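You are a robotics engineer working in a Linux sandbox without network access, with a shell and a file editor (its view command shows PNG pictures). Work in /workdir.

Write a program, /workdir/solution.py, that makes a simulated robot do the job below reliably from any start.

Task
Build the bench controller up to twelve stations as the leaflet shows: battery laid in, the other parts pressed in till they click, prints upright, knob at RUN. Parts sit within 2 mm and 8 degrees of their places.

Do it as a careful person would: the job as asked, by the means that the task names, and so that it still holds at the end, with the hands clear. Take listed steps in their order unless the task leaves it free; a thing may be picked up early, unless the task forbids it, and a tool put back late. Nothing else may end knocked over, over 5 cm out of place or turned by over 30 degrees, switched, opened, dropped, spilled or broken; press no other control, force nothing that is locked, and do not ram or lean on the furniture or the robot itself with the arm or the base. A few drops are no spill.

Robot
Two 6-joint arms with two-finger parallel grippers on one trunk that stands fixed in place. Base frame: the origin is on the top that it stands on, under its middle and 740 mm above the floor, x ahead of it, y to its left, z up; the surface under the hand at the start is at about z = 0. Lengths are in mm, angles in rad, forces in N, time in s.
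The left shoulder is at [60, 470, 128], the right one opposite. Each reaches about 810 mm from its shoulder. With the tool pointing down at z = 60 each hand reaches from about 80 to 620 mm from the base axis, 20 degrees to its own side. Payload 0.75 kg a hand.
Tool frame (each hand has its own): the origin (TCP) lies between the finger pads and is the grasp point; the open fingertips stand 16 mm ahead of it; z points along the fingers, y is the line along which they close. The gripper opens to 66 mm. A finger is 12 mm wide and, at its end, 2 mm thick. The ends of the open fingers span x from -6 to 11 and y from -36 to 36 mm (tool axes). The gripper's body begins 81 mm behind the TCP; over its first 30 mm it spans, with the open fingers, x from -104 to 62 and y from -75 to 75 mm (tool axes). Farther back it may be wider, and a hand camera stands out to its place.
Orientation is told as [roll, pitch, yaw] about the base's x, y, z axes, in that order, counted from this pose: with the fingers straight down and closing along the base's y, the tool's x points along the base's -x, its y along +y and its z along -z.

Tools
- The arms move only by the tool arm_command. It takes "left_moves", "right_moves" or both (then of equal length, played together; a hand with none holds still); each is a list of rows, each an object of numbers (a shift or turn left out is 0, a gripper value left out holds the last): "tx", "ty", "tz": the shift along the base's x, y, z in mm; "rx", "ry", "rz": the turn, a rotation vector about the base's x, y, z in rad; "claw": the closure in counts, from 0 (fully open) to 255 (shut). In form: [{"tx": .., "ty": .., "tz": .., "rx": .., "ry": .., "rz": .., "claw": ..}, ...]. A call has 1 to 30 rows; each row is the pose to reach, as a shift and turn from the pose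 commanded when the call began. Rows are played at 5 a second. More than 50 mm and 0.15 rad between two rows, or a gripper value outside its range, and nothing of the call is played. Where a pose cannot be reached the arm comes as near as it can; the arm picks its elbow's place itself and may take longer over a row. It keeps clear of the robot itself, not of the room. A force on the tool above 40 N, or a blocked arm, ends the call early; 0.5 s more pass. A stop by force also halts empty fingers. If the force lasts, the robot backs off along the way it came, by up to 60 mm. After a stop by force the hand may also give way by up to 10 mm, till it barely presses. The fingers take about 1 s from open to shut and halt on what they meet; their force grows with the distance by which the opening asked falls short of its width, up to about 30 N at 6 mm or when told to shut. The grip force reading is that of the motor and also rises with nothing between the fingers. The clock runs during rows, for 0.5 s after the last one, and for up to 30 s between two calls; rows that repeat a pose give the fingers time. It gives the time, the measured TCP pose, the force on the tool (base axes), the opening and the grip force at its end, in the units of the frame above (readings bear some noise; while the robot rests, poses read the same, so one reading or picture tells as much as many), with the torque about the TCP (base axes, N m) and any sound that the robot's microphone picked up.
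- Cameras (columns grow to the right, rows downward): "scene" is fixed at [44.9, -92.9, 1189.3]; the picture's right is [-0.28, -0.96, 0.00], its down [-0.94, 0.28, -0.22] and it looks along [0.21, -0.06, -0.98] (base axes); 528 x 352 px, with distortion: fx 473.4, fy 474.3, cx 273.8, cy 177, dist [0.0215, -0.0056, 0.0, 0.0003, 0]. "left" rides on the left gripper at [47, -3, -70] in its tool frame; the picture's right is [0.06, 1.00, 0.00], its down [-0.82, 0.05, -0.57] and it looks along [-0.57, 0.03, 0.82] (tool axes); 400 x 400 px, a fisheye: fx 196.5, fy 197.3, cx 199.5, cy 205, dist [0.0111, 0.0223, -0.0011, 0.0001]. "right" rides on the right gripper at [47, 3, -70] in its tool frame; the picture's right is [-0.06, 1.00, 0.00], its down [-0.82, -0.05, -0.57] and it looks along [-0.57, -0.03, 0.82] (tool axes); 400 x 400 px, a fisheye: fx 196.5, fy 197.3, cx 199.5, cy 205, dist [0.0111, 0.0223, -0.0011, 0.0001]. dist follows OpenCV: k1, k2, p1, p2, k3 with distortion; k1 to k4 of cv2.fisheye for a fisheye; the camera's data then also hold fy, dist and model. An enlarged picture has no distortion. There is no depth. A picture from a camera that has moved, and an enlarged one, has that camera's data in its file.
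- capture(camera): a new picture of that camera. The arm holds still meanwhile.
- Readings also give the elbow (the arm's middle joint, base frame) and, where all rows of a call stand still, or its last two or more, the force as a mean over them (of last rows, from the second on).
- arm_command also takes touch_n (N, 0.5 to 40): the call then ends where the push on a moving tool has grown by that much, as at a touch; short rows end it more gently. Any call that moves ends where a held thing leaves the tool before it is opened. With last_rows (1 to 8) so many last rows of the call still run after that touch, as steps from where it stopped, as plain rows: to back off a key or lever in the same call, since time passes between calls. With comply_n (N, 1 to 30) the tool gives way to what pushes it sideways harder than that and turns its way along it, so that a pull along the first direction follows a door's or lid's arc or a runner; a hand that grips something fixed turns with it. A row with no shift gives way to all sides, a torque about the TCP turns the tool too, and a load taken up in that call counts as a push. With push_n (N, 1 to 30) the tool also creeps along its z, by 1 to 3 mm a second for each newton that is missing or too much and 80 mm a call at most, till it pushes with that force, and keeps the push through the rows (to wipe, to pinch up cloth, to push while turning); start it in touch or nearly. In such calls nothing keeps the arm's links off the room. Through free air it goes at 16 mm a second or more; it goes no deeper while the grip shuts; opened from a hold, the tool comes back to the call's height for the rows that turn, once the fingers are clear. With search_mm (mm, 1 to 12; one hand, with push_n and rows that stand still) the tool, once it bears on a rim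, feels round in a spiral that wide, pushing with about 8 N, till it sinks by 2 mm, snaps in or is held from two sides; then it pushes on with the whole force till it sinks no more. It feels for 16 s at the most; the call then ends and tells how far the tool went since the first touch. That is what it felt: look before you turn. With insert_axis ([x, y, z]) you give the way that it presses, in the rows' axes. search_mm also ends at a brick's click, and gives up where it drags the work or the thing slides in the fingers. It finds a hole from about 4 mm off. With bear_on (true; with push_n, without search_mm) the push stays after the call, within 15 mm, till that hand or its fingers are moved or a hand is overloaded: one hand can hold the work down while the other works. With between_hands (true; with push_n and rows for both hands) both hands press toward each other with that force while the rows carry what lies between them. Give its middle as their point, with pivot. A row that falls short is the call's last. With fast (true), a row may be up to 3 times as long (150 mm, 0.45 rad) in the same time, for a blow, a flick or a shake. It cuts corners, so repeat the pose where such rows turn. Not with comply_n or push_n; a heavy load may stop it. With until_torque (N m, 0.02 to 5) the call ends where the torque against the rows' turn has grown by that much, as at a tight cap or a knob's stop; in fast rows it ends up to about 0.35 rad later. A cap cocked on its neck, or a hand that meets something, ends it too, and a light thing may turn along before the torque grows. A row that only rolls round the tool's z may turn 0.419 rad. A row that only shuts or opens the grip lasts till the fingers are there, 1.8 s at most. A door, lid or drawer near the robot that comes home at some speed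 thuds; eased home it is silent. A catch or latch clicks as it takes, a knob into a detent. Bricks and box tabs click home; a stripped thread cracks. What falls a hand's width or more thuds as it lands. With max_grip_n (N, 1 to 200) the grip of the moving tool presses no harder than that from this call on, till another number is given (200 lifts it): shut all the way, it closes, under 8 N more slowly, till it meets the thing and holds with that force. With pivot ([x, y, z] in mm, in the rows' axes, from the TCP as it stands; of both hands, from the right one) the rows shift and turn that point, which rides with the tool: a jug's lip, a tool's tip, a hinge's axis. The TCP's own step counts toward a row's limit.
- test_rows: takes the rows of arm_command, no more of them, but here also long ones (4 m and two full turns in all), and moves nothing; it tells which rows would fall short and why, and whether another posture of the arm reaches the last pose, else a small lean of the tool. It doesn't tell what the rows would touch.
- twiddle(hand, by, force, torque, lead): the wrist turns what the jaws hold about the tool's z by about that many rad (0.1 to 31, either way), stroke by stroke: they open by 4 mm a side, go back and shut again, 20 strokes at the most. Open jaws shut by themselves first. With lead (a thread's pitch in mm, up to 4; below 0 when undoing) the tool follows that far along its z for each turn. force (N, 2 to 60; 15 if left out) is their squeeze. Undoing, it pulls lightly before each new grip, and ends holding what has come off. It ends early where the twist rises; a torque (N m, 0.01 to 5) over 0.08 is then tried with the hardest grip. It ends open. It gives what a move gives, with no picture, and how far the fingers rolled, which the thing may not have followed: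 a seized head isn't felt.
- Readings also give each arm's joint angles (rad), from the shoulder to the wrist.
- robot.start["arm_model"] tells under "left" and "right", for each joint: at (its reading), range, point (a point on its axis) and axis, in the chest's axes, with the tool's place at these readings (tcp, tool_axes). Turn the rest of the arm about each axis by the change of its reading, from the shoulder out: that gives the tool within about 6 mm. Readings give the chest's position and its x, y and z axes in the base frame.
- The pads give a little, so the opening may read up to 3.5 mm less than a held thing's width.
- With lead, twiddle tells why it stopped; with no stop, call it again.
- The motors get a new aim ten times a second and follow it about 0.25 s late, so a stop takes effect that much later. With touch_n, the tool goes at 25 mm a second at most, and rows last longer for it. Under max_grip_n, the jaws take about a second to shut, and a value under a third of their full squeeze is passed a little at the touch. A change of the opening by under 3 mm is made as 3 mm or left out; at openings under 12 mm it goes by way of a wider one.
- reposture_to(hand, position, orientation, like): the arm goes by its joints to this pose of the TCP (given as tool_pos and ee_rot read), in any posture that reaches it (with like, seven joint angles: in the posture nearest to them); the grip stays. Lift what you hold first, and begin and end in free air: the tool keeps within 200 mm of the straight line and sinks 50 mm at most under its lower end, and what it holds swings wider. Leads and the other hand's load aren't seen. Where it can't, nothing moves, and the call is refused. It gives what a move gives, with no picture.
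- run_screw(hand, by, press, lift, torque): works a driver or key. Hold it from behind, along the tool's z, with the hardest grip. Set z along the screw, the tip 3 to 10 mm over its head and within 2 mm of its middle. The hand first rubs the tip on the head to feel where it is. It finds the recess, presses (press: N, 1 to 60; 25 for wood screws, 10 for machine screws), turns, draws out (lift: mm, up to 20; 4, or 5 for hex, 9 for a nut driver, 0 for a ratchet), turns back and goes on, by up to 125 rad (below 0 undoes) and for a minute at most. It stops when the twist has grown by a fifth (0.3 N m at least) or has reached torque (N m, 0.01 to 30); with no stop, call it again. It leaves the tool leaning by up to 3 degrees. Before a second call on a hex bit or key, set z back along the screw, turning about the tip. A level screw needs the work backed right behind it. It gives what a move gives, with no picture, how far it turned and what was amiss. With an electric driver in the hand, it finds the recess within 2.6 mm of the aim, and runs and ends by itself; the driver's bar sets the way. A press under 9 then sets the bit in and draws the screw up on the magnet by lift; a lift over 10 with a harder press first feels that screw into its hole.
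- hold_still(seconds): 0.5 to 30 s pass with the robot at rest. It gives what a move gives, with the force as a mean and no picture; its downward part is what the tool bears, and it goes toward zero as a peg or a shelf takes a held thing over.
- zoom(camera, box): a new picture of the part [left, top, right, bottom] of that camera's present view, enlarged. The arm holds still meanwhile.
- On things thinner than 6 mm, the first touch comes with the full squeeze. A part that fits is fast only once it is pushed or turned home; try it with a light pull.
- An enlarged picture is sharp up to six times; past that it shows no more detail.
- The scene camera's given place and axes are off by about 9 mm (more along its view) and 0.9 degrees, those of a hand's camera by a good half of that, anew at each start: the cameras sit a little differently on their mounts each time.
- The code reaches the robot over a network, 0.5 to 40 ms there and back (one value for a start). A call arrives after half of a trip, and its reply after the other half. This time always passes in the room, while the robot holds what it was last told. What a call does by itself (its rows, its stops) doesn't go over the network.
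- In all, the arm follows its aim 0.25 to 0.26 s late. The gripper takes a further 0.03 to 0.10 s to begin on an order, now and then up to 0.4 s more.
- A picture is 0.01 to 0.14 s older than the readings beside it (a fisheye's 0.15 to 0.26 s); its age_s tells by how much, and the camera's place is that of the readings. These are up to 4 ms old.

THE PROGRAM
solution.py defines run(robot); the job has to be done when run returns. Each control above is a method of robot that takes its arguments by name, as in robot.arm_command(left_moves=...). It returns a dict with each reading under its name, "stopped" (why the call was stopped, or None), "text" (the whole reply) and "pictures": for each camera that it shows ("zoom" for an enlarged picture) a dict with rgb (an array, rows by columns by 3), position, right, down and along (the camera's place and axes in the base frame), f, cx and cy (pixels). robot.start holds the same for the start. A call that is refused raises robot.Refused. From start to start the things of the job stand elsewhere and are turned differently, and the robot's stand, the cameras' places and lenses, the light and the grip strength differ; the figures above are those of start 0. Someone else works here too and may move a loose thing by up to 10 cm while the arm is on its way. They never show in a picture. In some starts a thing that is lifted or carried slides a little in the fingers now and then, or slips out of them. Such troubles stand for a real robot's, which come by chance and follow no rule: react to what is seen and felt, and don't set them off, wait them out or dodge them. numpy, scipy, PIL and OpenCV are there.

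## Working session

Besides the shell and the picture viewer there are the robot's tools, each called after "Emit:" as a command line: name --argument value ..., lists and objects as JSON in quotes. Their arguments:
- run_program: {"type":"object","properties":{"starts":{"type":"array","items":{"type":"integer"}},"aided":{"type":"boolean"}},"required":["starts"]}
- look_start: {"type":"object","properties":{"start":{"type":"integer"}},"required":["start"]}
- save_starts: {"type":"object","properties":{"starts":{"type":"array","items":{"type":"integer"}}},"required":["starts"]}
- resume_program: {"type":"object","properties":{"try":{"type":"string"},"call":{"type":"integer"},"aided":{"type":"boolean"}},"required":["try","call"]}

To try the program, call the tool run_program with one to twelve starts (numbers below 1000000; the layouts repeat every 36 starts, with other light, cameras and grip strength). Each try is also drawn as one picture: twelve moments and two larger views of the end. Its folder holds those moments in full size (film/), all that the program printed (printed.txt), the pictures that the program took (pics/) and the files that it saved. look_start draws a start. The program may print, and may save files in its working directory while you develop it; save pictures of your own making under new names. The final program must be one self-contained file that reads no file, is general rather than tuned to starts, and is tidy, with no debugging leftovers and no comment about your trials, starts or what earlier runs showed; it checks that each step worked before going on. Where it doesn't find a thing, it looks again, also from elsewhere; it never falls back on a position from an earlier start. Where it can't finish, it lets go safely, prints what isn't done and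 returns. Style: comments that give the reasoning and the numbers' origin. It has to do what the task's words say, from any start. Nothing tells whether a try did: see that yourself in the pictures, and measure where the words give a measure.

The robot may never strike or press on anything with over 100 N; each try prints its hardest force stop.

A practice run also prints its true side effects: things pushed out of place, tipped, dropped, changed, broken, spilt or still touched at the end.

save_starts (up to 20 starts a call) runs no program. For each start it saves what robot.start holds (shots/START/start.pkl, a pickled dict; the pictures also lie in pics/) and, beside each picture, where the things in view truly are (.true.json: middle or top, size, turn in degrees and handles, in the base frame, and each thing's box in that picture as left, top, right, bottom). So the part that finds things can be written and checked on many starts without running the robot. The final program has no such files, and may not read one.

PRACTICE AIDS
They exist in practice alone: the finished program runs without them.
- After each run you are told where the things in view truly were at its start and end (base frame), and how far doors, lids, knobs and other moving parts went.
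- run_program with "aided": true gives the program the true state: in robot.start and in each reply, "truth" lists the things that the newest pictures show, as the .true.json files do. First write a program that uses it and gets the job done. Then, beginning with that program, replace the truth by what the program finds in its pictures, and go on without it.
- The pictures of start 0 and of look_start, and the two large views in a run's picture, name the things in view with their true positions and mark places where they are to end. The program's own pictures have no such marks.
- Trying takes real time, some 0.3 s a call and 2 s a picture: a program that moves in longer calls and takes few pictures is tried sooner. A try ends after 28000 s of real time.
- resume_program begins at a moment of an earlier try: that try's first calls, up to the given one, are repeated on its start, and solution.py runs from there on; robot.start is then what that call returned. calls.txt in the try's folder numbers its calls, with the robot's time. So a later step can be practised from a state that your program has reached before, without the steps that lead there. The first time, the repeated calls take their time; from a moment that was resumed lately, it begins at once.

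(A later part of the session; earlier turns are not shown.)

View /workdir/tmp/m.png

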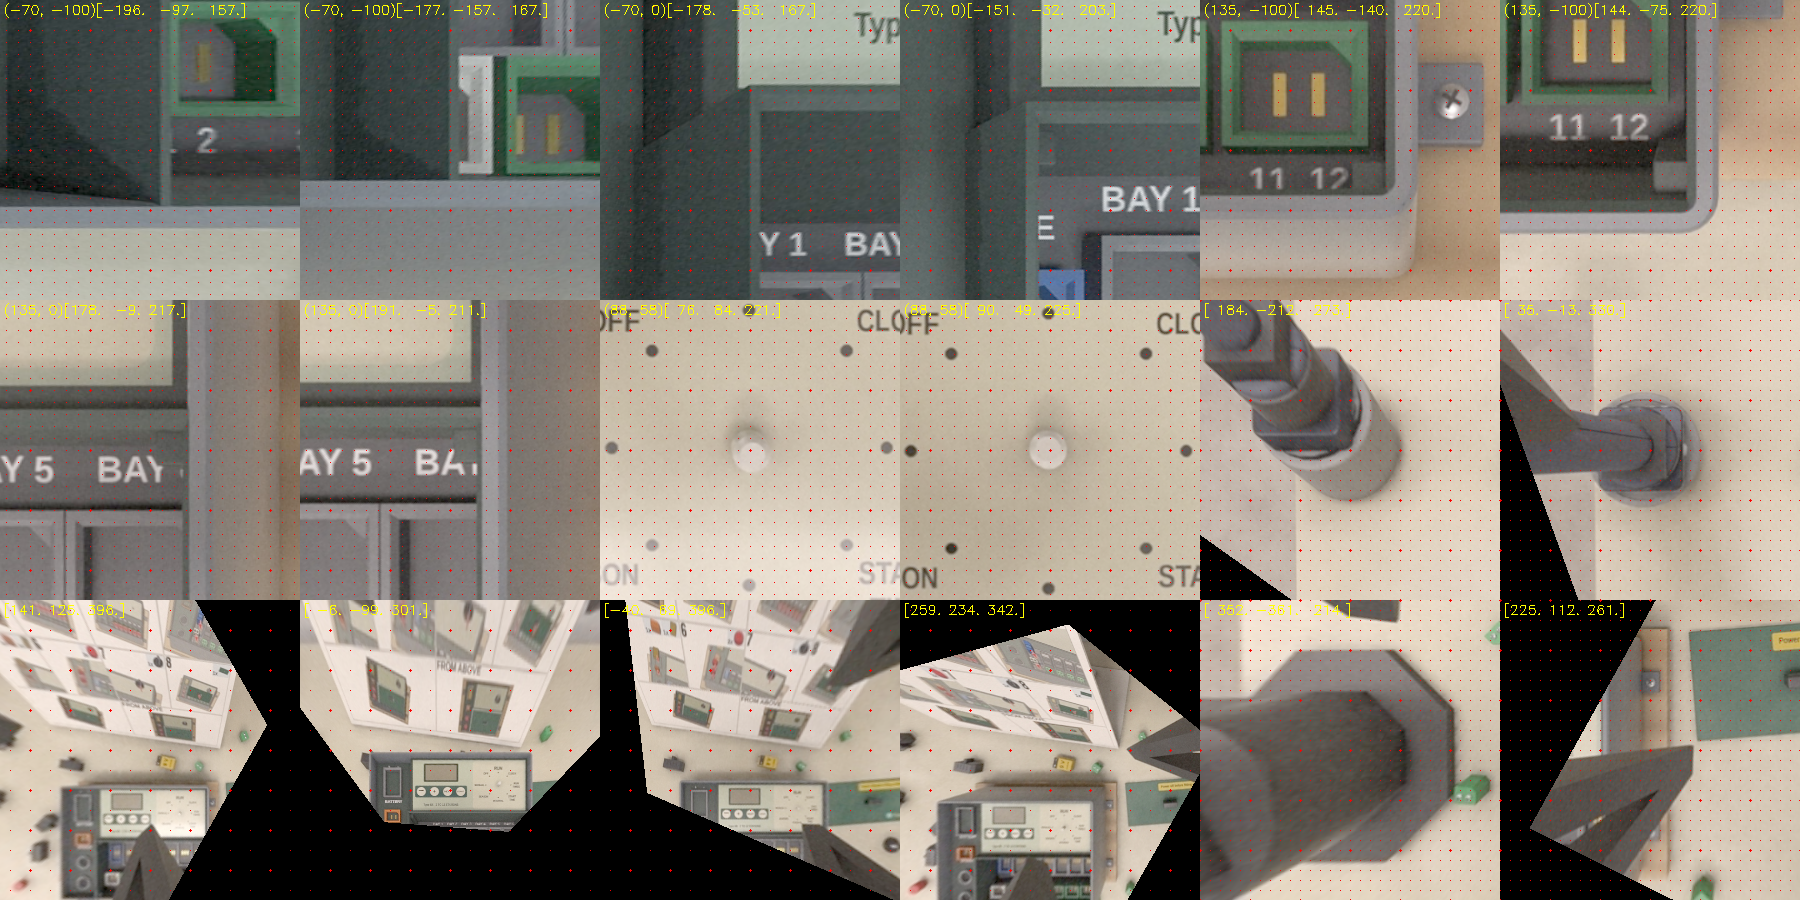

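```bash
cd /workdir && ls && wc -l src/*.py dev/*.py && cat src/00_head.py src/10_shapes.py src/20_housing.py src/22_parts.py
```

```text
dev
pics
runs
shots
solution.py
src
start0
tmp
tools
   81 src/00_head.py
  114 src/10_shapes.py
   49 src/20_housing.py
   79 src/22_parts.py
  148 src/30_vision.py
   37 src/32_findhousing.py
   82 src/34_findpart.py
   31 src/40_gripper.py
   57 src/45_room.py
  176 src/50_arm.py
   58 src/55_calibration.py
  145 src/60_bench.py
   52 dev/base.py
   25 dev/cal1.py
   25 dev/cal2.py
   30 dev/cal3.py
   38 dev/dims.py
    5 dev/dimshow.py
   24 dev/e1.py
   19 dev/e2.py
   34 dev/e3.py
   43 dev/e4.py
   27 dev/e5.py
   34 dev/e6.py
   34 dev/fingfit.py
   41 dev/fitrect.py
   37 dev/harness.py
   20 dev/hf.py
   24 dev/kin.py
   49 dev/lib.py
   25 dev/mos.py
   48 dev/sfm.py
   14 dev/t.py
 1705 total
"""Builds the twelve-station bench controller with two soft arms and their hand cameras."""
import itertools
import math

import cv2
import numpy as np
from scipy import ndimage
from scipy.optimize import least_squares

# ---------------------------------------------------------------------------------------------
# Geometry. Poses are 4 x 4 matrices; lengths are in mm and angles in rad.
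# ---------------------------------------------------------------------------------------------

DEG = math.pi / 180
EX, EY, EZ = np.eye(3)


def turn(vector):
    """The rotation matrix of a rotation vector."""
    return cv2.Rodrigues(np.asarray(vector, float))[0]


def rotvec(R):
    """The rotation vector of a rotation matrix."""
    v = np.array([R[2, 1] - R[1, 2], R[0, 2] - R[2, 0], R[1, 0] - R[0, 1]]) / 2
    sine, cosine = np.linalg.norm(v), (R[0, 0] + R[1, 1] + R[2, 2] - 1) / 2
    if sine < 1e-4:
        return v if cosine > 0 else cv2.Rodrigues(np.array(R[:3, :3]))[0].ravel()
    return v * math.atan2(sine, cosine) / sine


def pose(p=(0, 0, 0), R=None):
    T = np.eye(4)
    T[:3, 3] = p
    if R is not None:
        T[:3, :3] = R
    return T


def inv(T):
    return pose(-T[:3, 3] @ T[:3, :3], T[:3, :3].T)


def apply(T, points):
    return np.asarray(points) @ T[:3, :3].T + T[:3, 3]


def step(x):
    """The pose of six numbers: a shift and a rotation vector."""
    return pose(x[:3], turn(x[3:]))


def unstep(T):
    return np.concatenate([T[:3, 3], rotvec(T)])


def gap(A, B):
    """The shift and the rotation vector, in base axes, that take pose A to pose B."""
    return np.concatenate([B[:3, 3] - A[:3, 3], rotvec(B[:3, :3] @ A[:3, :3].T)])


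def raised(T, height):
    return pose(EZ * height) @ T


def unit(v):
    v = np.asarray(v, float)
    return v / np.maximum(np.linalg.norm(v, axis=-1, keepdims=True), 1e-12)


def stiffness(sigmas, frame=np.eye(4)):
    """Weights (6 x 6) that hold a body to a pose with these spreads, given in another frame.

    frame is the body's pose in that other frame; the spreads are three shifts and three turns
    about its origin.
    """
    R, p = frame[:3, :3], frame[:3, 3]
    carry = np.block([[R, np.cross(p, R.T).T], [np.zeros((3, 3)), R]])
    return carry / np.asarray(sigmas, float)[:, None]


# ---------------------------------------------------------------------------------------------
# Shapes: convex solids with flat prints on them, and the edges that a camera sees of them.
# ---------------------------------------------------------------------------------------------

def rect(x, y, width, depth):
    return np.array([[-1, -1], [1, -1], [1, 1], [-1, 1]]) * [width / 2, depth / 2] + [x, y]


def circle(x, y, diameter, sides=24):
    a = np.arange(sides) * 2 * math.pi / sides
    return np.c_[np.cos(a), np.sin(a)] * diameter / 2 + [x, y]


def keyed(width, depth, cut):
    """A rectangle with its back right corner cut off, as the plug-in parts are keyed."""
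    x, y = width / 2, depth / 2
    return np.array([[-x, -y], [x, -y], [x, y - cut], [x - cut, y], [-x, y]])


def level(outline, z):
    return np.c_[outline, np.full(len(outline), float(z))]


def face_normal(corners):
    return unit(np.cross(corners, np.roll(corners, -1, 0)).sum(0))


class Solid:
    """A convex body between two anticlockwise rings of corners; rounding is its edges' radius."""

    def __init__(self, low, high, rounding=0.0):
        n = len(low)
        self.rounding = rounding
        self.corners = np.vstack([low, high])
        self.faces = [np.array([low[i], low[(i + 1) % n], high[(i + 1) % n], high[i]])
                      for i in range(n)] + [low[::-1], high]
        self.normals = np.array([face_normal(f) for f in self.faces])
        self.offsets = (self.corners @ self.normals.T).max(0)
        self.edges = []
        for i in range(n):
            j, side = (i + 1) % n, self.normals[i]
            self.edges += [(low[i], low[j], side, self.normals[n]),
                           (high[i], high[j], side, self.normals[n + 1]),
                           (low[i], high[i], side, self.normals[i - 1])]

    def hides(self, points, eye, grow=-0.15):
        """Which points it hides from the eye, when grown by that much on all sides."""
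        outside = points @ self.normals.T - (self.offsets + grow)
        rate = (eye - points) @ self.normals.T
        cross = -outside / np.where(np.abs(rate) < 1e-9, 1e-9, rate)
        enter = np.where(rate < 0, cross, 0).max(1, initial=0)
        leave = np.where(rate >= 0, cross, 1).min(1, initial=1)
        return enter < leave


def prism(outline, z0, z1, rounding=0.0):
    return Solid(level(outline, z0), level(outline, z1), rounding)


class Print:
    """A flat patch, anticlockwise from outside.

    contrast is its colour less that around it (zero if that varies); a faint one may not show.
    """

    def __init__(self, corners, contrast, tag='', faint=False):
        self.corners, self.contrast, self.tag, self.faint = corners, unit(contrast), tag, faint
        self.normal = face_normal(corners)


class Shape:
    """Solids and prints, with their edges cut into pieces about `spacing` long."""

    def __init__(self, solids, prints=(), spacing=2.5, screens=()):
        self.solids, self.prints, self.screens = list(solids), list(prints), list(screens)
        self.corners = np.vstack([s.corners for s in self.solids])
        self.middle = (self.corners.min(0) + self.corners.max(0)) / 2
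        self.radius = np.linalg.norm(self.corners - self.middle, axis=1).max()
        lines = [(a, b, n1, n2, s.rounding, np.zeros(3), '', False, i)
                 for i, s in enumerate(self.solids) for a, b, n1, n2 in s.edges]
        lines += [(a, b, p.normal, p.normal, 0.0, p.contrast, p.tag, not p.faint, -1)
                  for p in self.prints for a, b in zip(p.corners, np.roll(p.corners, -1, 0))]
        pieces = []
        for a, b, n1, n2, rounding, *looks in lines:
            along, length = unit(b - a), np.linalg.norm(b - a)
            straight = max(0.85 * length - 2 * rounding, 0.5 * length)  # corners blur
            count = max(1, round(straight / spacing))
            axis = (a + b) / 2 - rounding * (n1 + n2) / (1 + n1 @ n2)
            pieces += [(axis + along * straight * ((k + 0.5) / count - 0.5), along,
                        straight / count, n1, n2, rounding, *looks) for k in range(count)]
        (self.axis, self.along, self.length, self.n1, self.n2, self.rounding, self.contrast,
         self.tag, self.bold, self.owner) = map(np.array, zip(*pieces))
        # The facets of a round side meet at under 25 degrees and show only as its outline.
        self.sharp = (self.n1 == self.n2).all(1) | ((self.n1 * self.n2).sum(1) < math.cos(25 * DEG))

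    def edges_from(self, eye):
        """The edge pieces that show: their numbers, middles, outward normals, and if outline."""
        ray = unit(eye - self.axis)
        f1, f2 = (ray * self.n1).sum(1), (ray * self.n2).sum(1)
        outline = (f1 > 0) != (f2 > 0)
        # A crease of a face seen nearly edge-on would be mixed up with the outline beside it.
        k = np.flatnonzero(outline | (self.sharp & (np.minimum(f1, f2) > 0.12)))
        outline, mean = outline[k], unit(self.n1[k] + self.n2[k])
        out = unit(np.cross(self.along[k], ray[k]))
        out[outline & ((out * mean).sum(1) < 0)] *= -1
        points = self.axis[k] + self.rounding[k, None] * np.where(outline[:, None], out, mean)
        shown = np.ones(len(k), bool)
        for solid in self.screens:
            shown &= ~solid.hides(points, eye)
        for i, solid in enumerate(self.solids if len(self.solids) > 1 else []):
            shown &= ~solid.hides(points, eye) | (self.owner[k] == i)
        return k[shown], points[shown], out[shown], outline[shown]


# ---------------------------------------------------------------------------------------------
# The housing, measured by triangulation with the hand cameras. Its frame: the origin on the
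# bench under its middle, x to the right as its prints read, y to the back, z up.
# ---------------------------------------------------------------------------------------------

LIGHTER, DARKER = np.ones(3), -np.ones(3)
HOUSING_SIZE = (294, 226)
RIM_Z, PANEL_Z = 85.0, 78.2
SOCKET_DEPTH, SOCKET_MARGIN = 6.0, 7.2  # a socket is 3 mm of wall and 0.6 mm of play wider a side


def socket_prints(name, x, y, floor, size, contrast, pins):
    """A socket's rim, and its gold contacts, which show only while it is empty."""
    rim = rect(x, y, size[0] + SOCKET_MARGIN, size[1] + SOCKET_MARGIN)
    return [Print(level(rim, floor + SOCKET_DEPTH), contrast)] + [
        Print(level(rect(x + side * pin, y, 2.4, 8.2), floor + 0.2), (1, 0.8, 0.1), tag=name)
        for pin in pins for side in (-1, 1)]


def housing_shape():
    prints = [Print(level(outline, PANEL_Z), contrast) for outline, contrast in
              [(rect(34, 57.5, 208, 93), LIGHTER), (rect(-18, 80.9, 64, 34), DARKER),
               (rect(-18, 80.9, 57, 28.2), LIGHTER), (rect(-18, 45.9, 96, 22.1), DARKER)]
              + [(circle(-54.5 + 24.3 * i, 46, 16.1, 16), LIGHTER) for i in range(4)]
              + [(circle(x, y, 2.6, 4), DARKER) for x, y in circle(88, 58, 46.3, 8)]]
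    prints.append(Print(level(rect(49, -36, 179.2, 51.2), 52), LIGHTER))  # the six bays as one
    for i in range(6):
        x = -26 + 30 * i
        prints += socket_prints(f'bay {i + 1}', x, -36, 46, (22, 44), LIGHTER, (2.06, 6.17))[1:]
        prints += socket_prints(f'terminal {i + 1}', x, -83, 58, (20, 16), (-0.5, 1, 0), (3.68,))
    prints += socket_prints('fuse', -56, -36, 46, (16, 30), (-0.5, 0, 1), (3,))
    prints += socket_prints('common terminal', -56, -83, 58, (20, 16), LIGHTER, (3.68,))
    prints += socket_prints('sensor link', -110, 3, 68, (22, 16), (1, 0.3, 0), (4,))
    prints += socket_prints('battery', -110, 66.5, 68, (26, 48), LIGHTER, ())
    for i, y in enumerate((-44, -86)):
        prints += [Print(level(circle(-110, y, 27.2), 73), LIGHTER),
                   Print(level(circle(-110, y, 19.3), 71.8), DARKER, tag=f'cap {i + 1}')]
    walls = [rect(0, -110.5, 294, 5), rect(0, 111.5, 294, 3), rect(-145.5, 0, 3, 226),
             rect(145, 0, 4, 226), rect(34, 5, 224, 3), rect(-76.2, -52, 3, 116)]
    screens = [prism(w, 0, RIM_Z - 0.5) for w in walls] + [
        prism(rect(34, 58, 216, 100), 0, 78), prism(rect(-110, 0, 68, 220), 0, 68),
        prism(rect(34, -83, 210, 23), 0, 58)]
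    return Shape([prism(rect(0, 0, *HOUSING_SIZE), 12, RIM_Z + 0.4, rounding=1.2)], prints, 6, screens)


HOUSING = housing_shape()
HOUSING_OUTLINE = Shape(HOUSING.solids, HOUSING.prints[:4], 6)  # nothing that repeats


# ---------------------------------------------------------------------------------------------
# The parts, as fitted to close pictures. A part's frame has the origin in the middle of its foot
# and, once it is fitted, the housing's axes.
# ---------------------------------------------------------------------------------------------

class Kind:
    """A kind of part.

    colour is its RGB as a share of the bench's, rests are the ways up (in its frame) that it can
    lie, and a round part looks the same at every turn about its z.
    """

    def __init__(self, name, shape, colour, rests=None, is_round=False):
        self.name, self.shape, self.colour, self.is_round = name, shape, np.array(colour), is_round
        self.rests = [self.lying(unit(up)) for up in rests or (EZ, EX, -EX, EY, -EY, -EZ)]

    def lying(self, up):
        """Its pose with that side up and its middle over the origin."""
        axis = np.cross(up, EZ) if abs(up[2]) < 1 else EX
        T = pose(R=turn(unit(axis) * math.acos(up[2]))) @ pose(-self.shape.middle)
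        return raised(T, -apply(T, self.shape.corners)[:, 2].min())


def on_side(outline, normal, distance):
    """An outline (to the right, up) on the upright face with this outward normal."""
    return outline @ np.array([np.cross(EZ, normal), EZ]) + normal * distance


def module_shape(cut=5, h=22, fx=15.6, fy=6, f0=-2.7, top=32, r=0.4, fr=0.7, ly=9.4, lw=19, ld=13, v0=-1.55, pitch=7.05, vw=1.7, vh=11.4, vz=13.3):
    vents = [Print(on_side(rect(side[0] * (v0 + pitch * (i - 1.5)), vz, vw, vh), side, 11), DARKER, faint=True)
             for i in range(4) for side in (EX, -EX)]
    return Shape([prism(keyed(22, 44, cut), 0, h, r), prism(rect(0, f0, fx, fy), h - 2, top, fr)],
                 vents + [Print(level(rect(0, ly, lw, ld), h), LIGHTER)])


def block_shape(cut=5, h=19, r=0.3, sx=4.4, sy=-1, sz=1.6, sl=3.4, sw=0.9, hx=4.1, hz=10.5, hw=4.4, hh=5.2):
    screws = [Print(level(rect(side * sx, sy, *size), h + sz), DARKER) for side in (-1, 1) for size in ((sl, sw), (sw, sl))]
    holes = [Print(on_side(rect(side * hx, hz, hw, hh), -EY, 8), DARKER) for side in (-1, 1)]
    return Shape([prism(keyed(20, 16, cut), 0, h, r)], screws + holes, 1.8)


def fuse_shape(cut=5, h=21, r=0.4, x=-4.3, y=-1.6):
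    return Shape([prism(keyed(16, 30, cut), 0, h, r)], [Print(level(rect(x, y, 1.2, 5.7), h), LIGHTER)], 1.8)


def link_shape(cut=5, h=18.3, r=0.4, x0=0.1, y=-1.9):
    return Shape([prism(keyed(22, 16, cut), 0, h, r)], [Print(level(rect(x + x0, y, 1.1, 5.1), h), DARKER) for x in (-7.7, -3.3, 3.9)], 1.8)


def battery_shape(w=26, y0=-24, y1=20, h=17, r=1.5, by=14, bw=24, bd=10.8):
    return Shape([prism(rect(0, (y0 + y1) / 2, w, y1 - y0), 0, h, r)],
                 [Print(level(rect(0, by, bw, bd), h), (-1, -1, 0))])


def cap_shape(d=24, z=5, h=17, r=0.3, sd=17.6):
    return Shape([prism(circle(0, 0, d), z, h, r), prism(circle(0, 0, sd), 0, z + 1)])


def knob_shape(d=40.6, d2=37.4, h=8, fx=10.3, fy=35.6, top=20.3, r=0.2, fr=1.6, ly=10.6, lw=2.5, ld=13.2):
    return Shape([Solid(level(circle(0, 0, d), 0), level(circle(0, 0, d2), h), r), prism(rect(0, 0, fx, fy), h - 3, top, fr)],
                 [Print(level(rect(0, ly, lw, ld), top), LIGHTER)])


def cover_shape(w=216, d=110, h=2, fx=33.5, fy=12, top=17.5, fr=1.0, lx=37, ly=39, lw=126, ld=17.6, hx=0, hy=0):
    return Shape([prism(rect(0, 0, w, d), 0, h, 0.3), prism(rect(hx, hy, fx, fy), 1, top, fr)],
                 [Print(level(rect(lx, ly, lw, ld), h), (1, 0.5, -0.3))], 4)


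MODULE = Kind('module', module_shape(), (0.2, 0.22, 0.28))
GREEN_BLOCK = Kind('green block', block_shape(), (0.3, 0.75, 0.45))
WHITE_BLOCK = Kind('white block', block_shape(), (1.0, 1.0, 1.12))
FUSE = Kind('fuse carrier', fuse_shape(), (0.25, 0.48, 1.05))
LINK = Kind('sensor link', link_shape(), (1.1, 0.6, 0.35))
BATTERY = Kind('battery', battery_shape(), (1.0, 0.85, 0.2))
CAP = Kind('cap', cap_shape(), (0.95, 0.25, 0.3), (EZ, EX, -EZ), is_round=True)
KNOB = Kind('knob', knob_shape(), (0.2, 0.2, 0.25), (EZ, -EZ))
COVER = Kind('cover', cover_shape(), (0.28, 0.45, 0.42), (EZ,))
```

```bash
cd /workdir && cat src/30_vision.py src/32_findhousing.py src/34_findpart.py
```

```text
# ---------------------------------------------------------------------------------------------
# Measuring a shape's pose in a picture by its edges.
# ---------------------------------------------------------------------------------------------

class Picture:
    """An enlarged picture, which is free of distortion.

    camera is its pose in the base frame, and bench the colour that the bench has in it.
    """

    def __init__(self, data, camera, bench=None):
        self.rgb = data['rgb'].astype(np.float32)
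        self.f, self.centre = data['f'], np.array([data['cx'], data['cy']])
        self.size = np.array(self.rgb.shape[1::-1])
        self.camera, self.bench = camera, bench

    def project(self, points):
        """Pixels of points that are given in the camera's frame."""
        return points[..., :2] / np.maximum(points[..., 2:], 1e-3) * self.f + self.centre

    def pixels(self, points):
        """Pixels of points that are given in the base frame."""
        return self.project(apply(inv(self.camera), points))

    def scale_at(self, point):
        """Pixels per mm at a point of the base frame."""
        return self.f / max((point - self.camera[:3, 3]) @ self.camera[:3, 2], 20)

    def holds(self, pixels, margin=2):
        return ((pixels >= margin) & (pixels <= self.size - 1 - margin)).all(-1)

    def on_level(self, pixels, z):
        """Where the rays through these pixels meet the height z."""
        flat = (np.asarray(pixels) - self.centre) / self.f
        rays = np.concatenate([flat, np.ones_like(flat[..., :1])], -1) @ self.camera[:3, :3].T
        eye = self.camera[:3, 3]
        return eye + rays * (z - eye[2]) / np.minimum(rays[..., 2:], -1e-3)


def stated_camera(data):
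    """A camera's pose as a picture's data state it; their rounded axes are squared up."""
    U, _, V = np.linalg.svd(np.array([data['right'], data['down'], data['along']]).T)
    return pose(data['position'], U @ V)


def sample(image, pixels):
    pixels = pixels.astype(np.float32)
    return cv2.remap(image, pixels[..., 0], pixels[..., 1], cv2.INTER_LINEAR,
                     borderMode=cv2.BORDER_REPLICATE)


class Edges:
    """The edge pieces of a shape at pose T that lie in a picture.

    blockers are (solid, pose) pairs that may stand in the way; prints whose tag is in `covered`
    are left out.
    """

    def __init__(self, picture, shape, T, blockers=(), covered=()):
        seen = inv(picture.camera) @ T
        k, points, out, outline = shape.edges_from(inv(seen)[:3, 3])
        in_camera = apply(seen, points)
        keep = picture.holds(picture.project(in_camera)) & (in_camera[:, 2] > 20)
        if covered:
            keep &= ~np.isin(shape.tag[k], list(covered))
        for solid, place in blockers:
            back = inv(place)
            keep &= ~solid.hides(apply(back @ T, points), apply(back, picture.camera[:3, 3]), 0.5)
        self.picture, self.shape = picture, shape
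        self.index, self.points, self.outline = k[keep], points[keep], outline[keep]
        self.pixels = picture.project(in_camera[keep])
        half = shape.along[self.index] * shape.length[self.index, None] / 2
        self.half = picture.project(apply(seen, self.points + half)) - self.pixels
        self.normal = unit(self.half[:, ::-1] * [1, -1])
        outward = picture.project(apply(seen, self.points + 0.1 * out[keep])) - self.pixels
        self.normal[(self.normal * outward).sum(1) < 0] *= -1

    def candidates(self, reach, most=4):
        """Offsets (px) and strengths (0 to 1) of the clearest steps across each piece."""
        across = np.arange(-math.ceil(reach) - 8, math.ceil(reach) + 9)
        line = self.pixels[:, None] + across[:, None] * self.normal[:, None]
        profile = np.mean([sample(self.picture.rgb, line + t * self.half[:, None])
                           for t in np.linspace(-0.86, 0.86, 7)], 0)
        # Taking off the broad slope leaves sharp steps and drops soft shadows.
        broad, narrow = (ndimage.gaussian_filter1d(profile, width, axis=1, order=1, mode='nearest')
                         for width in (4.0, 1.0))
        fall, contrast = -narrow, self.shape.contrast[self.index]
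        slope = np.where(contrast.any(1)[:, None], (fall * contrast[:, None]).sum(2),
                         np.linalg.norm(fall, axis=2))
        a, b, c = slope[:, 6:-8], slope[:, 7:-7], slope[:, 8:-6]
        floor = 0.8 + 0.006 * profile[:, 7:-7].mean(2)  # what grain gives, in grey levels a pixel
        sharp = b - np.maximum((broad * unit(narrow)).sum(2), 0)[:, 7:-7]
        clear = np.where((b > a) & (b >= c) & (sharp > 0), sharp / floor, 0)
        offset = across[7:-7] + 0.5 * (a - c) / np.minimum(a - 2 * b + c, -1e-6)
        best = np.argsort(-clear, 1)[:, :most]
        clear, offset = np.take_along_axis(clear, best, 1), np.take_along_axis(offset, best, 1)
        # Sharpening leaves faint echoes beside a strong step, so each counts against the strongest.
        strength = clear ** 2 / (clear ** 2 + 1 + (0.25 * clear[:, :1]) ** 2)
        return np.where(clear > 0, offset, 0), strength


class Fit:
    """A shape's pose in the base frame as found in one picture.

    support is the share of its edges that were found, count how many were looked for, and
    information the inverse covariance that they give, for a step in the shape's own frame.
    """

    def __init__(self, T, support=0.0, count=0, information=None, edges=None, found=None):
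        self.T, self.support, self.count = T, support, count
        self.information, self.edges, self.found = information, edges, found


def fit_edges(picture, shape, T, hold, reach, blockers=(), covered=(), prior=None):
    """Moves the pose T till the shape's edges lie on the picture's.

    The search begins `reach` pixels to either side and narrows by halves. Each piece is drawn
    to all steps near it by their likelihood, so clutter and missing edges do little harm.
    `hold` (see stiffness) ties the result to `prior`, or to T.
    """
    prior, to_camera = T if prior is None else prior, inv(picture.camera)
    while True:
        edges = Edges(picture, shape, T, blockers, covered)
        if len(edges.index) < 8:
            return Fit(T)
        offset, strength = edges.candidates(reach + 1)
        for spread in np.maximum(reach * np.array([0.6, 0.5, 0.4, 0.3]), 0.6):
            seen = to_camera @ T
            X = apply(seen, edges.points)
            miss = offset - ((picture.project(X) - edges.pixels) * edges.normal).sum(1)[:, None]
            like = strength * np.exp(-0.5 * (miss / spread) ** 2)
            share = like / (like.sum(1, keepdims=True) + 0.15)
            depth = -(edges.normal * X[:, :2]).sum(1) / X[:, 2]
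            push = np.c_[edges.normal, depth] * (picture.f / X[:, 2:]) @ seen[:3, :3]
            # Pieces of one edge err together, so none is trusted to better than a pixel.
            noise = max(spread, 1.0)
            J = np.c_[push, np.cross(edges.points, push)] / noise
            information = (J * share.sum(1)[:, None]).T @ J
            pull = J.T @ (share * miss).sum(1) / noise - hold.T @ hold @ unstep(inv(prior) @ T)
            T = T @ step(np.linalg.solve(information + hold.T @ hold, pull))
        if reach <= 2:
            # The shapes are true to about 0.15 mm.
            slack = np.hypot(0.8, 0.15 * picture.f / X[:, 2:])
            found = (strength * np.exp(-0.5 * (miss / slack) ** 2)).max(1)
            return Fit(T, found.mean(), len(found), information, edges, found)
        reach = max(reach / 2, 2)


def top_view(picture, T, size, scale):
    """The picture laid on the x-y plane of pose T (size in mm, scale in px/mm), and its mask."""
    u, v = np.meshgrid(*[(np.arange(round(s * scale)) + 0.5) / scale - s / 2 for s in size])
    pixels = picture.pixels(apply(T, np.dstack([u, v, 0 * u])))
    return sample(picture.rgb, np.clip(pixels, -9, 9999)), picture.holds(pixels, 0)


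def find_housing(picture, blockers=()):
    """Finds the housing, which faces the robot somewhere in front of it, by its light panel."""
    scale, size, plane = 0.25, np.array([900, 1300]), pose((350, 0, PANEL_Z))
    view, mask = top_view(picture, plane, size, 2 * scale)
    grey = np.where(mask, view.mean(2), picture.rgb.mean()).astype(np.float32)
    grey = cv2.GaussianBlur(cv2.resize(grey, None, fx=0.5, fy=0.5), (0, 0), 1)
    # Greys as against the bench's: the box, the panel, its key bar and its display.
    patches = [(rect(0, 0, 320, 252), 0.8), (rect(0, 0, *HOUSING_SIZE), 0.25),
               (rect(34, 57.5, 208, 93), 0.9), (rect(-18, 46, 96, 22), 0.5), (rect(-18, 81, 64, 34), 0.5)]
    guesses = []
    for yaw in np.arange(-150, -29, 6) * DEG:
        pattern = np.zeros((103, 103), np.float32)
        for outline, value in patches:
            corners = outline @ turn(EZ * yaw)[:2, :2].T * scale + 51
            cv2.fillConvexPoly(pattern, np.round(corners * 8).astype(np.int32), value, shift=3)
        window = (pattern > 0) / np.count_nonzero(pattern)
        pattern[pattern > 0] -= pattern[pattern > 0].mean()
        variance = cv2.filter2D(grey * grey, -1, window) - cv2.filter2D(grey, -1, window) ** 2
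        _, score, _, at = cv2.minMaxLoc(cv2.filter2D(grey, -1, pattern) / np.sqrt(variance + 100))
        shift = (np.array(at) + 0.5) / scale - size / 2
        guesses.append((score, plane @ pose((*shift, -PANEL_Z), turn(EZ * yaw))))
    fits = []
    for _, T in sorted(guesses, key=lambda g: -g[0])[:4]:
        pixel = picture.f / np.linalg.norm(T[:3, 3] - picture.camera[:3, 3])
        hold = stiffness([20, 20, 20, 0.06, 0.06, 0.1])
        rough = fit_edges(picture, HOUSING_OUTLINE, T, hold, max(20 * pixel, 6), blockers)
        fits.append(fit_edges(picture, HOUSING, rough.T, hold, 4, blockers))
    return max(fits, key=lambda fit: fit.support * fit.count)


def likeness(rgb, bench, kind):
    """How like the kind's colour (0 to 1) each pixel is, in light or in shade."""
    colour = (rgb + 4) / bench
    brightness = np.linalg.norm(colour, axis=-1) / np.linalg.norm(kind.colour)
    hue_error = np.linalg.norm(unit(colour) - unit(kind.colour), axis=-1)
    return (np.clip((0.26 - hue_error) / 0.1, 0, 1) * np.clip((2.4 - brightness) / 0.6, 0, 1)
            * np.clip((brightness - 0.15) / 0.15, 0, 1)).astype(np.float32)


def evidence(fit):
    """How well a fit explains the picture: edges found count for it, missing ones against.

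    An outline or a bold print always shows, while a crease between like faces often doesn't.
    """
    if not fit.count:
        return -1.0
    edges = fit.edges
    length = np.linalg.norm(edges.half, axis=1)
    expected = np.where(edges.outline | edges.shape.bold[edges.index], 0.6, 0.3)
    return length @ (fit.found - expected) / edges.picture.scale_at(fit.T[:3, 3]) * 2


def rough_poses(picture, kind, foot, reach, blockers, most=12):
    """The likeliest ways that a part lies within reach (mm) of foot, by the edges' directions."""
    shape, scale = kind.shape, 24 / kind.shape.radius  # a turn of 10 degrees is then 4 px at most
    shift, centre = round(reach * scale), foot + EZ * shape.middle[2]
    # The picture is redrawn as if the camera looked straight at the place.
    half = 36 + shift
    along = centre - picture.camera[:3, 3]
    right = unit(np.cross(picture.camera[:3, 1], along))
    camera = pose(picture.camera[:3, 3], np.c_[right, np.cross(unit(along), right), unit(along)])
    f = scale * np.linalg.norm(along)
    u, v = np.meshgrid(*[(np.arange(2 * half + 1) - half) / f] * 2)
    blurred = cv2.GaussianBlur(picture.rgb, (0, 0), max(0.4 * picture.scale_at(centre) / scale, 0.3))
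    rgb = sample(blurred, picture.pixels(apply(camera, np.dstack([u, v, np.ones_like(u)]))))
    small = Picture(dict(rgb=rgb, f=f, cx=half, cy=half), camera)
    gx, gy = cv2.Sobel(rgb, -1, 1, 0) / 8, cv2.Sobel(rgb, -1, 0, 1) / 8
    layers = []
    for angle in np.arange(12) * math.pi / 12:
        across = ((gx * math.cos(angle) + gy * math.sin(angle)) ** 2).sum(2)
        lengthwise = (gx * gx + gy * gy).sum(2) - across
        layers.append(cv2.blur(across / (across + 8 * lengthwise + 40), (3, 3)))
    layers.append(likeness(rgb, picture.bench, kind))
    windows = np.lib.stride_tricks.sliding_window_view(np.array(layers), (2 * shift + 1,) * 2, (1, 2))

    def gather(layer, pixels, weights):
        x, y = np.clip(np.round(pixels).astype(int) - shift, 0, 72).T
        return np.tensordot(weights.astype(np.float32), windows[layer, y, x], 1)

    poses = []
    for rest in kind.rests:
        turns = []
        for yaw in np.arange(0, 10 if kind.is_round and abs(rest[2, 2]) > 0.9 else 360, 10) * DEG:
            T = pose(foot, turn(EZ * yaw)) @ rest
            edges = Edges(small, shape, T, blockers)
            length = np.linalg.norm(edges.half, axis=1)
            layer = np.round(np.arctan2(*edges.normal.T[::-1]) * 12 / math.pi).astype(int) % 12
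            rim, out = edges.pixels[edges.outline], 1.5 * edges.normal[edges.outline]
            score = (gather(layer, edges.pixels, length) - 0.3 * length.sum()
                     + 0.5 * gather(12, rim - out, length[edges.outline])
                     - 0.5 * gather(12, rim + out, length[edges.outline]))
            _, best, _, at = cv2.minMaxLoc(score)
            turns.append((best, pose(small.on_level(np.array(at) + 36.0, centre[2]) - centre) @ T))
        poses += [t for i, t in enumerate(turns)
                  if t[0] >= max(turns[i - 1][0], turns[(i + 1) % len(turns)][0])]
    return [T for _, T in sorted(poses, key=lambda p: -p[0])[:most]]


def fit_lying(picture, kind, T, blockers, reach=2.5, slack=1.0):
    """Fits a part that rests on something level; slack (mm) is how well its height is known."""
    about_middle = pose(-apply(T, kind.shape.middle)) @ T
    hold = stiffness([10, 10, slack, 0.01 * slack, 0.01 * slack, 0.2], about_middle)
    return fit_edges(picture, kind.shape, T, hold, reach * picture.scale_at(T[:3, 3]), blockers)


def find_part(picture, kind, foot, reach, blockers=(), slack=1.0):
    """Fits of the ways that a part near foot may lie, the best first."""
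    fits = [fit_lying(picture, kind, T, blockers, max(2, kind.shape.radius / 9), slack)
            for T in rough_poses(picture, kind, foot, reach, blockers)]
    return sorted(fits, key=evidence, reverse=True)
```

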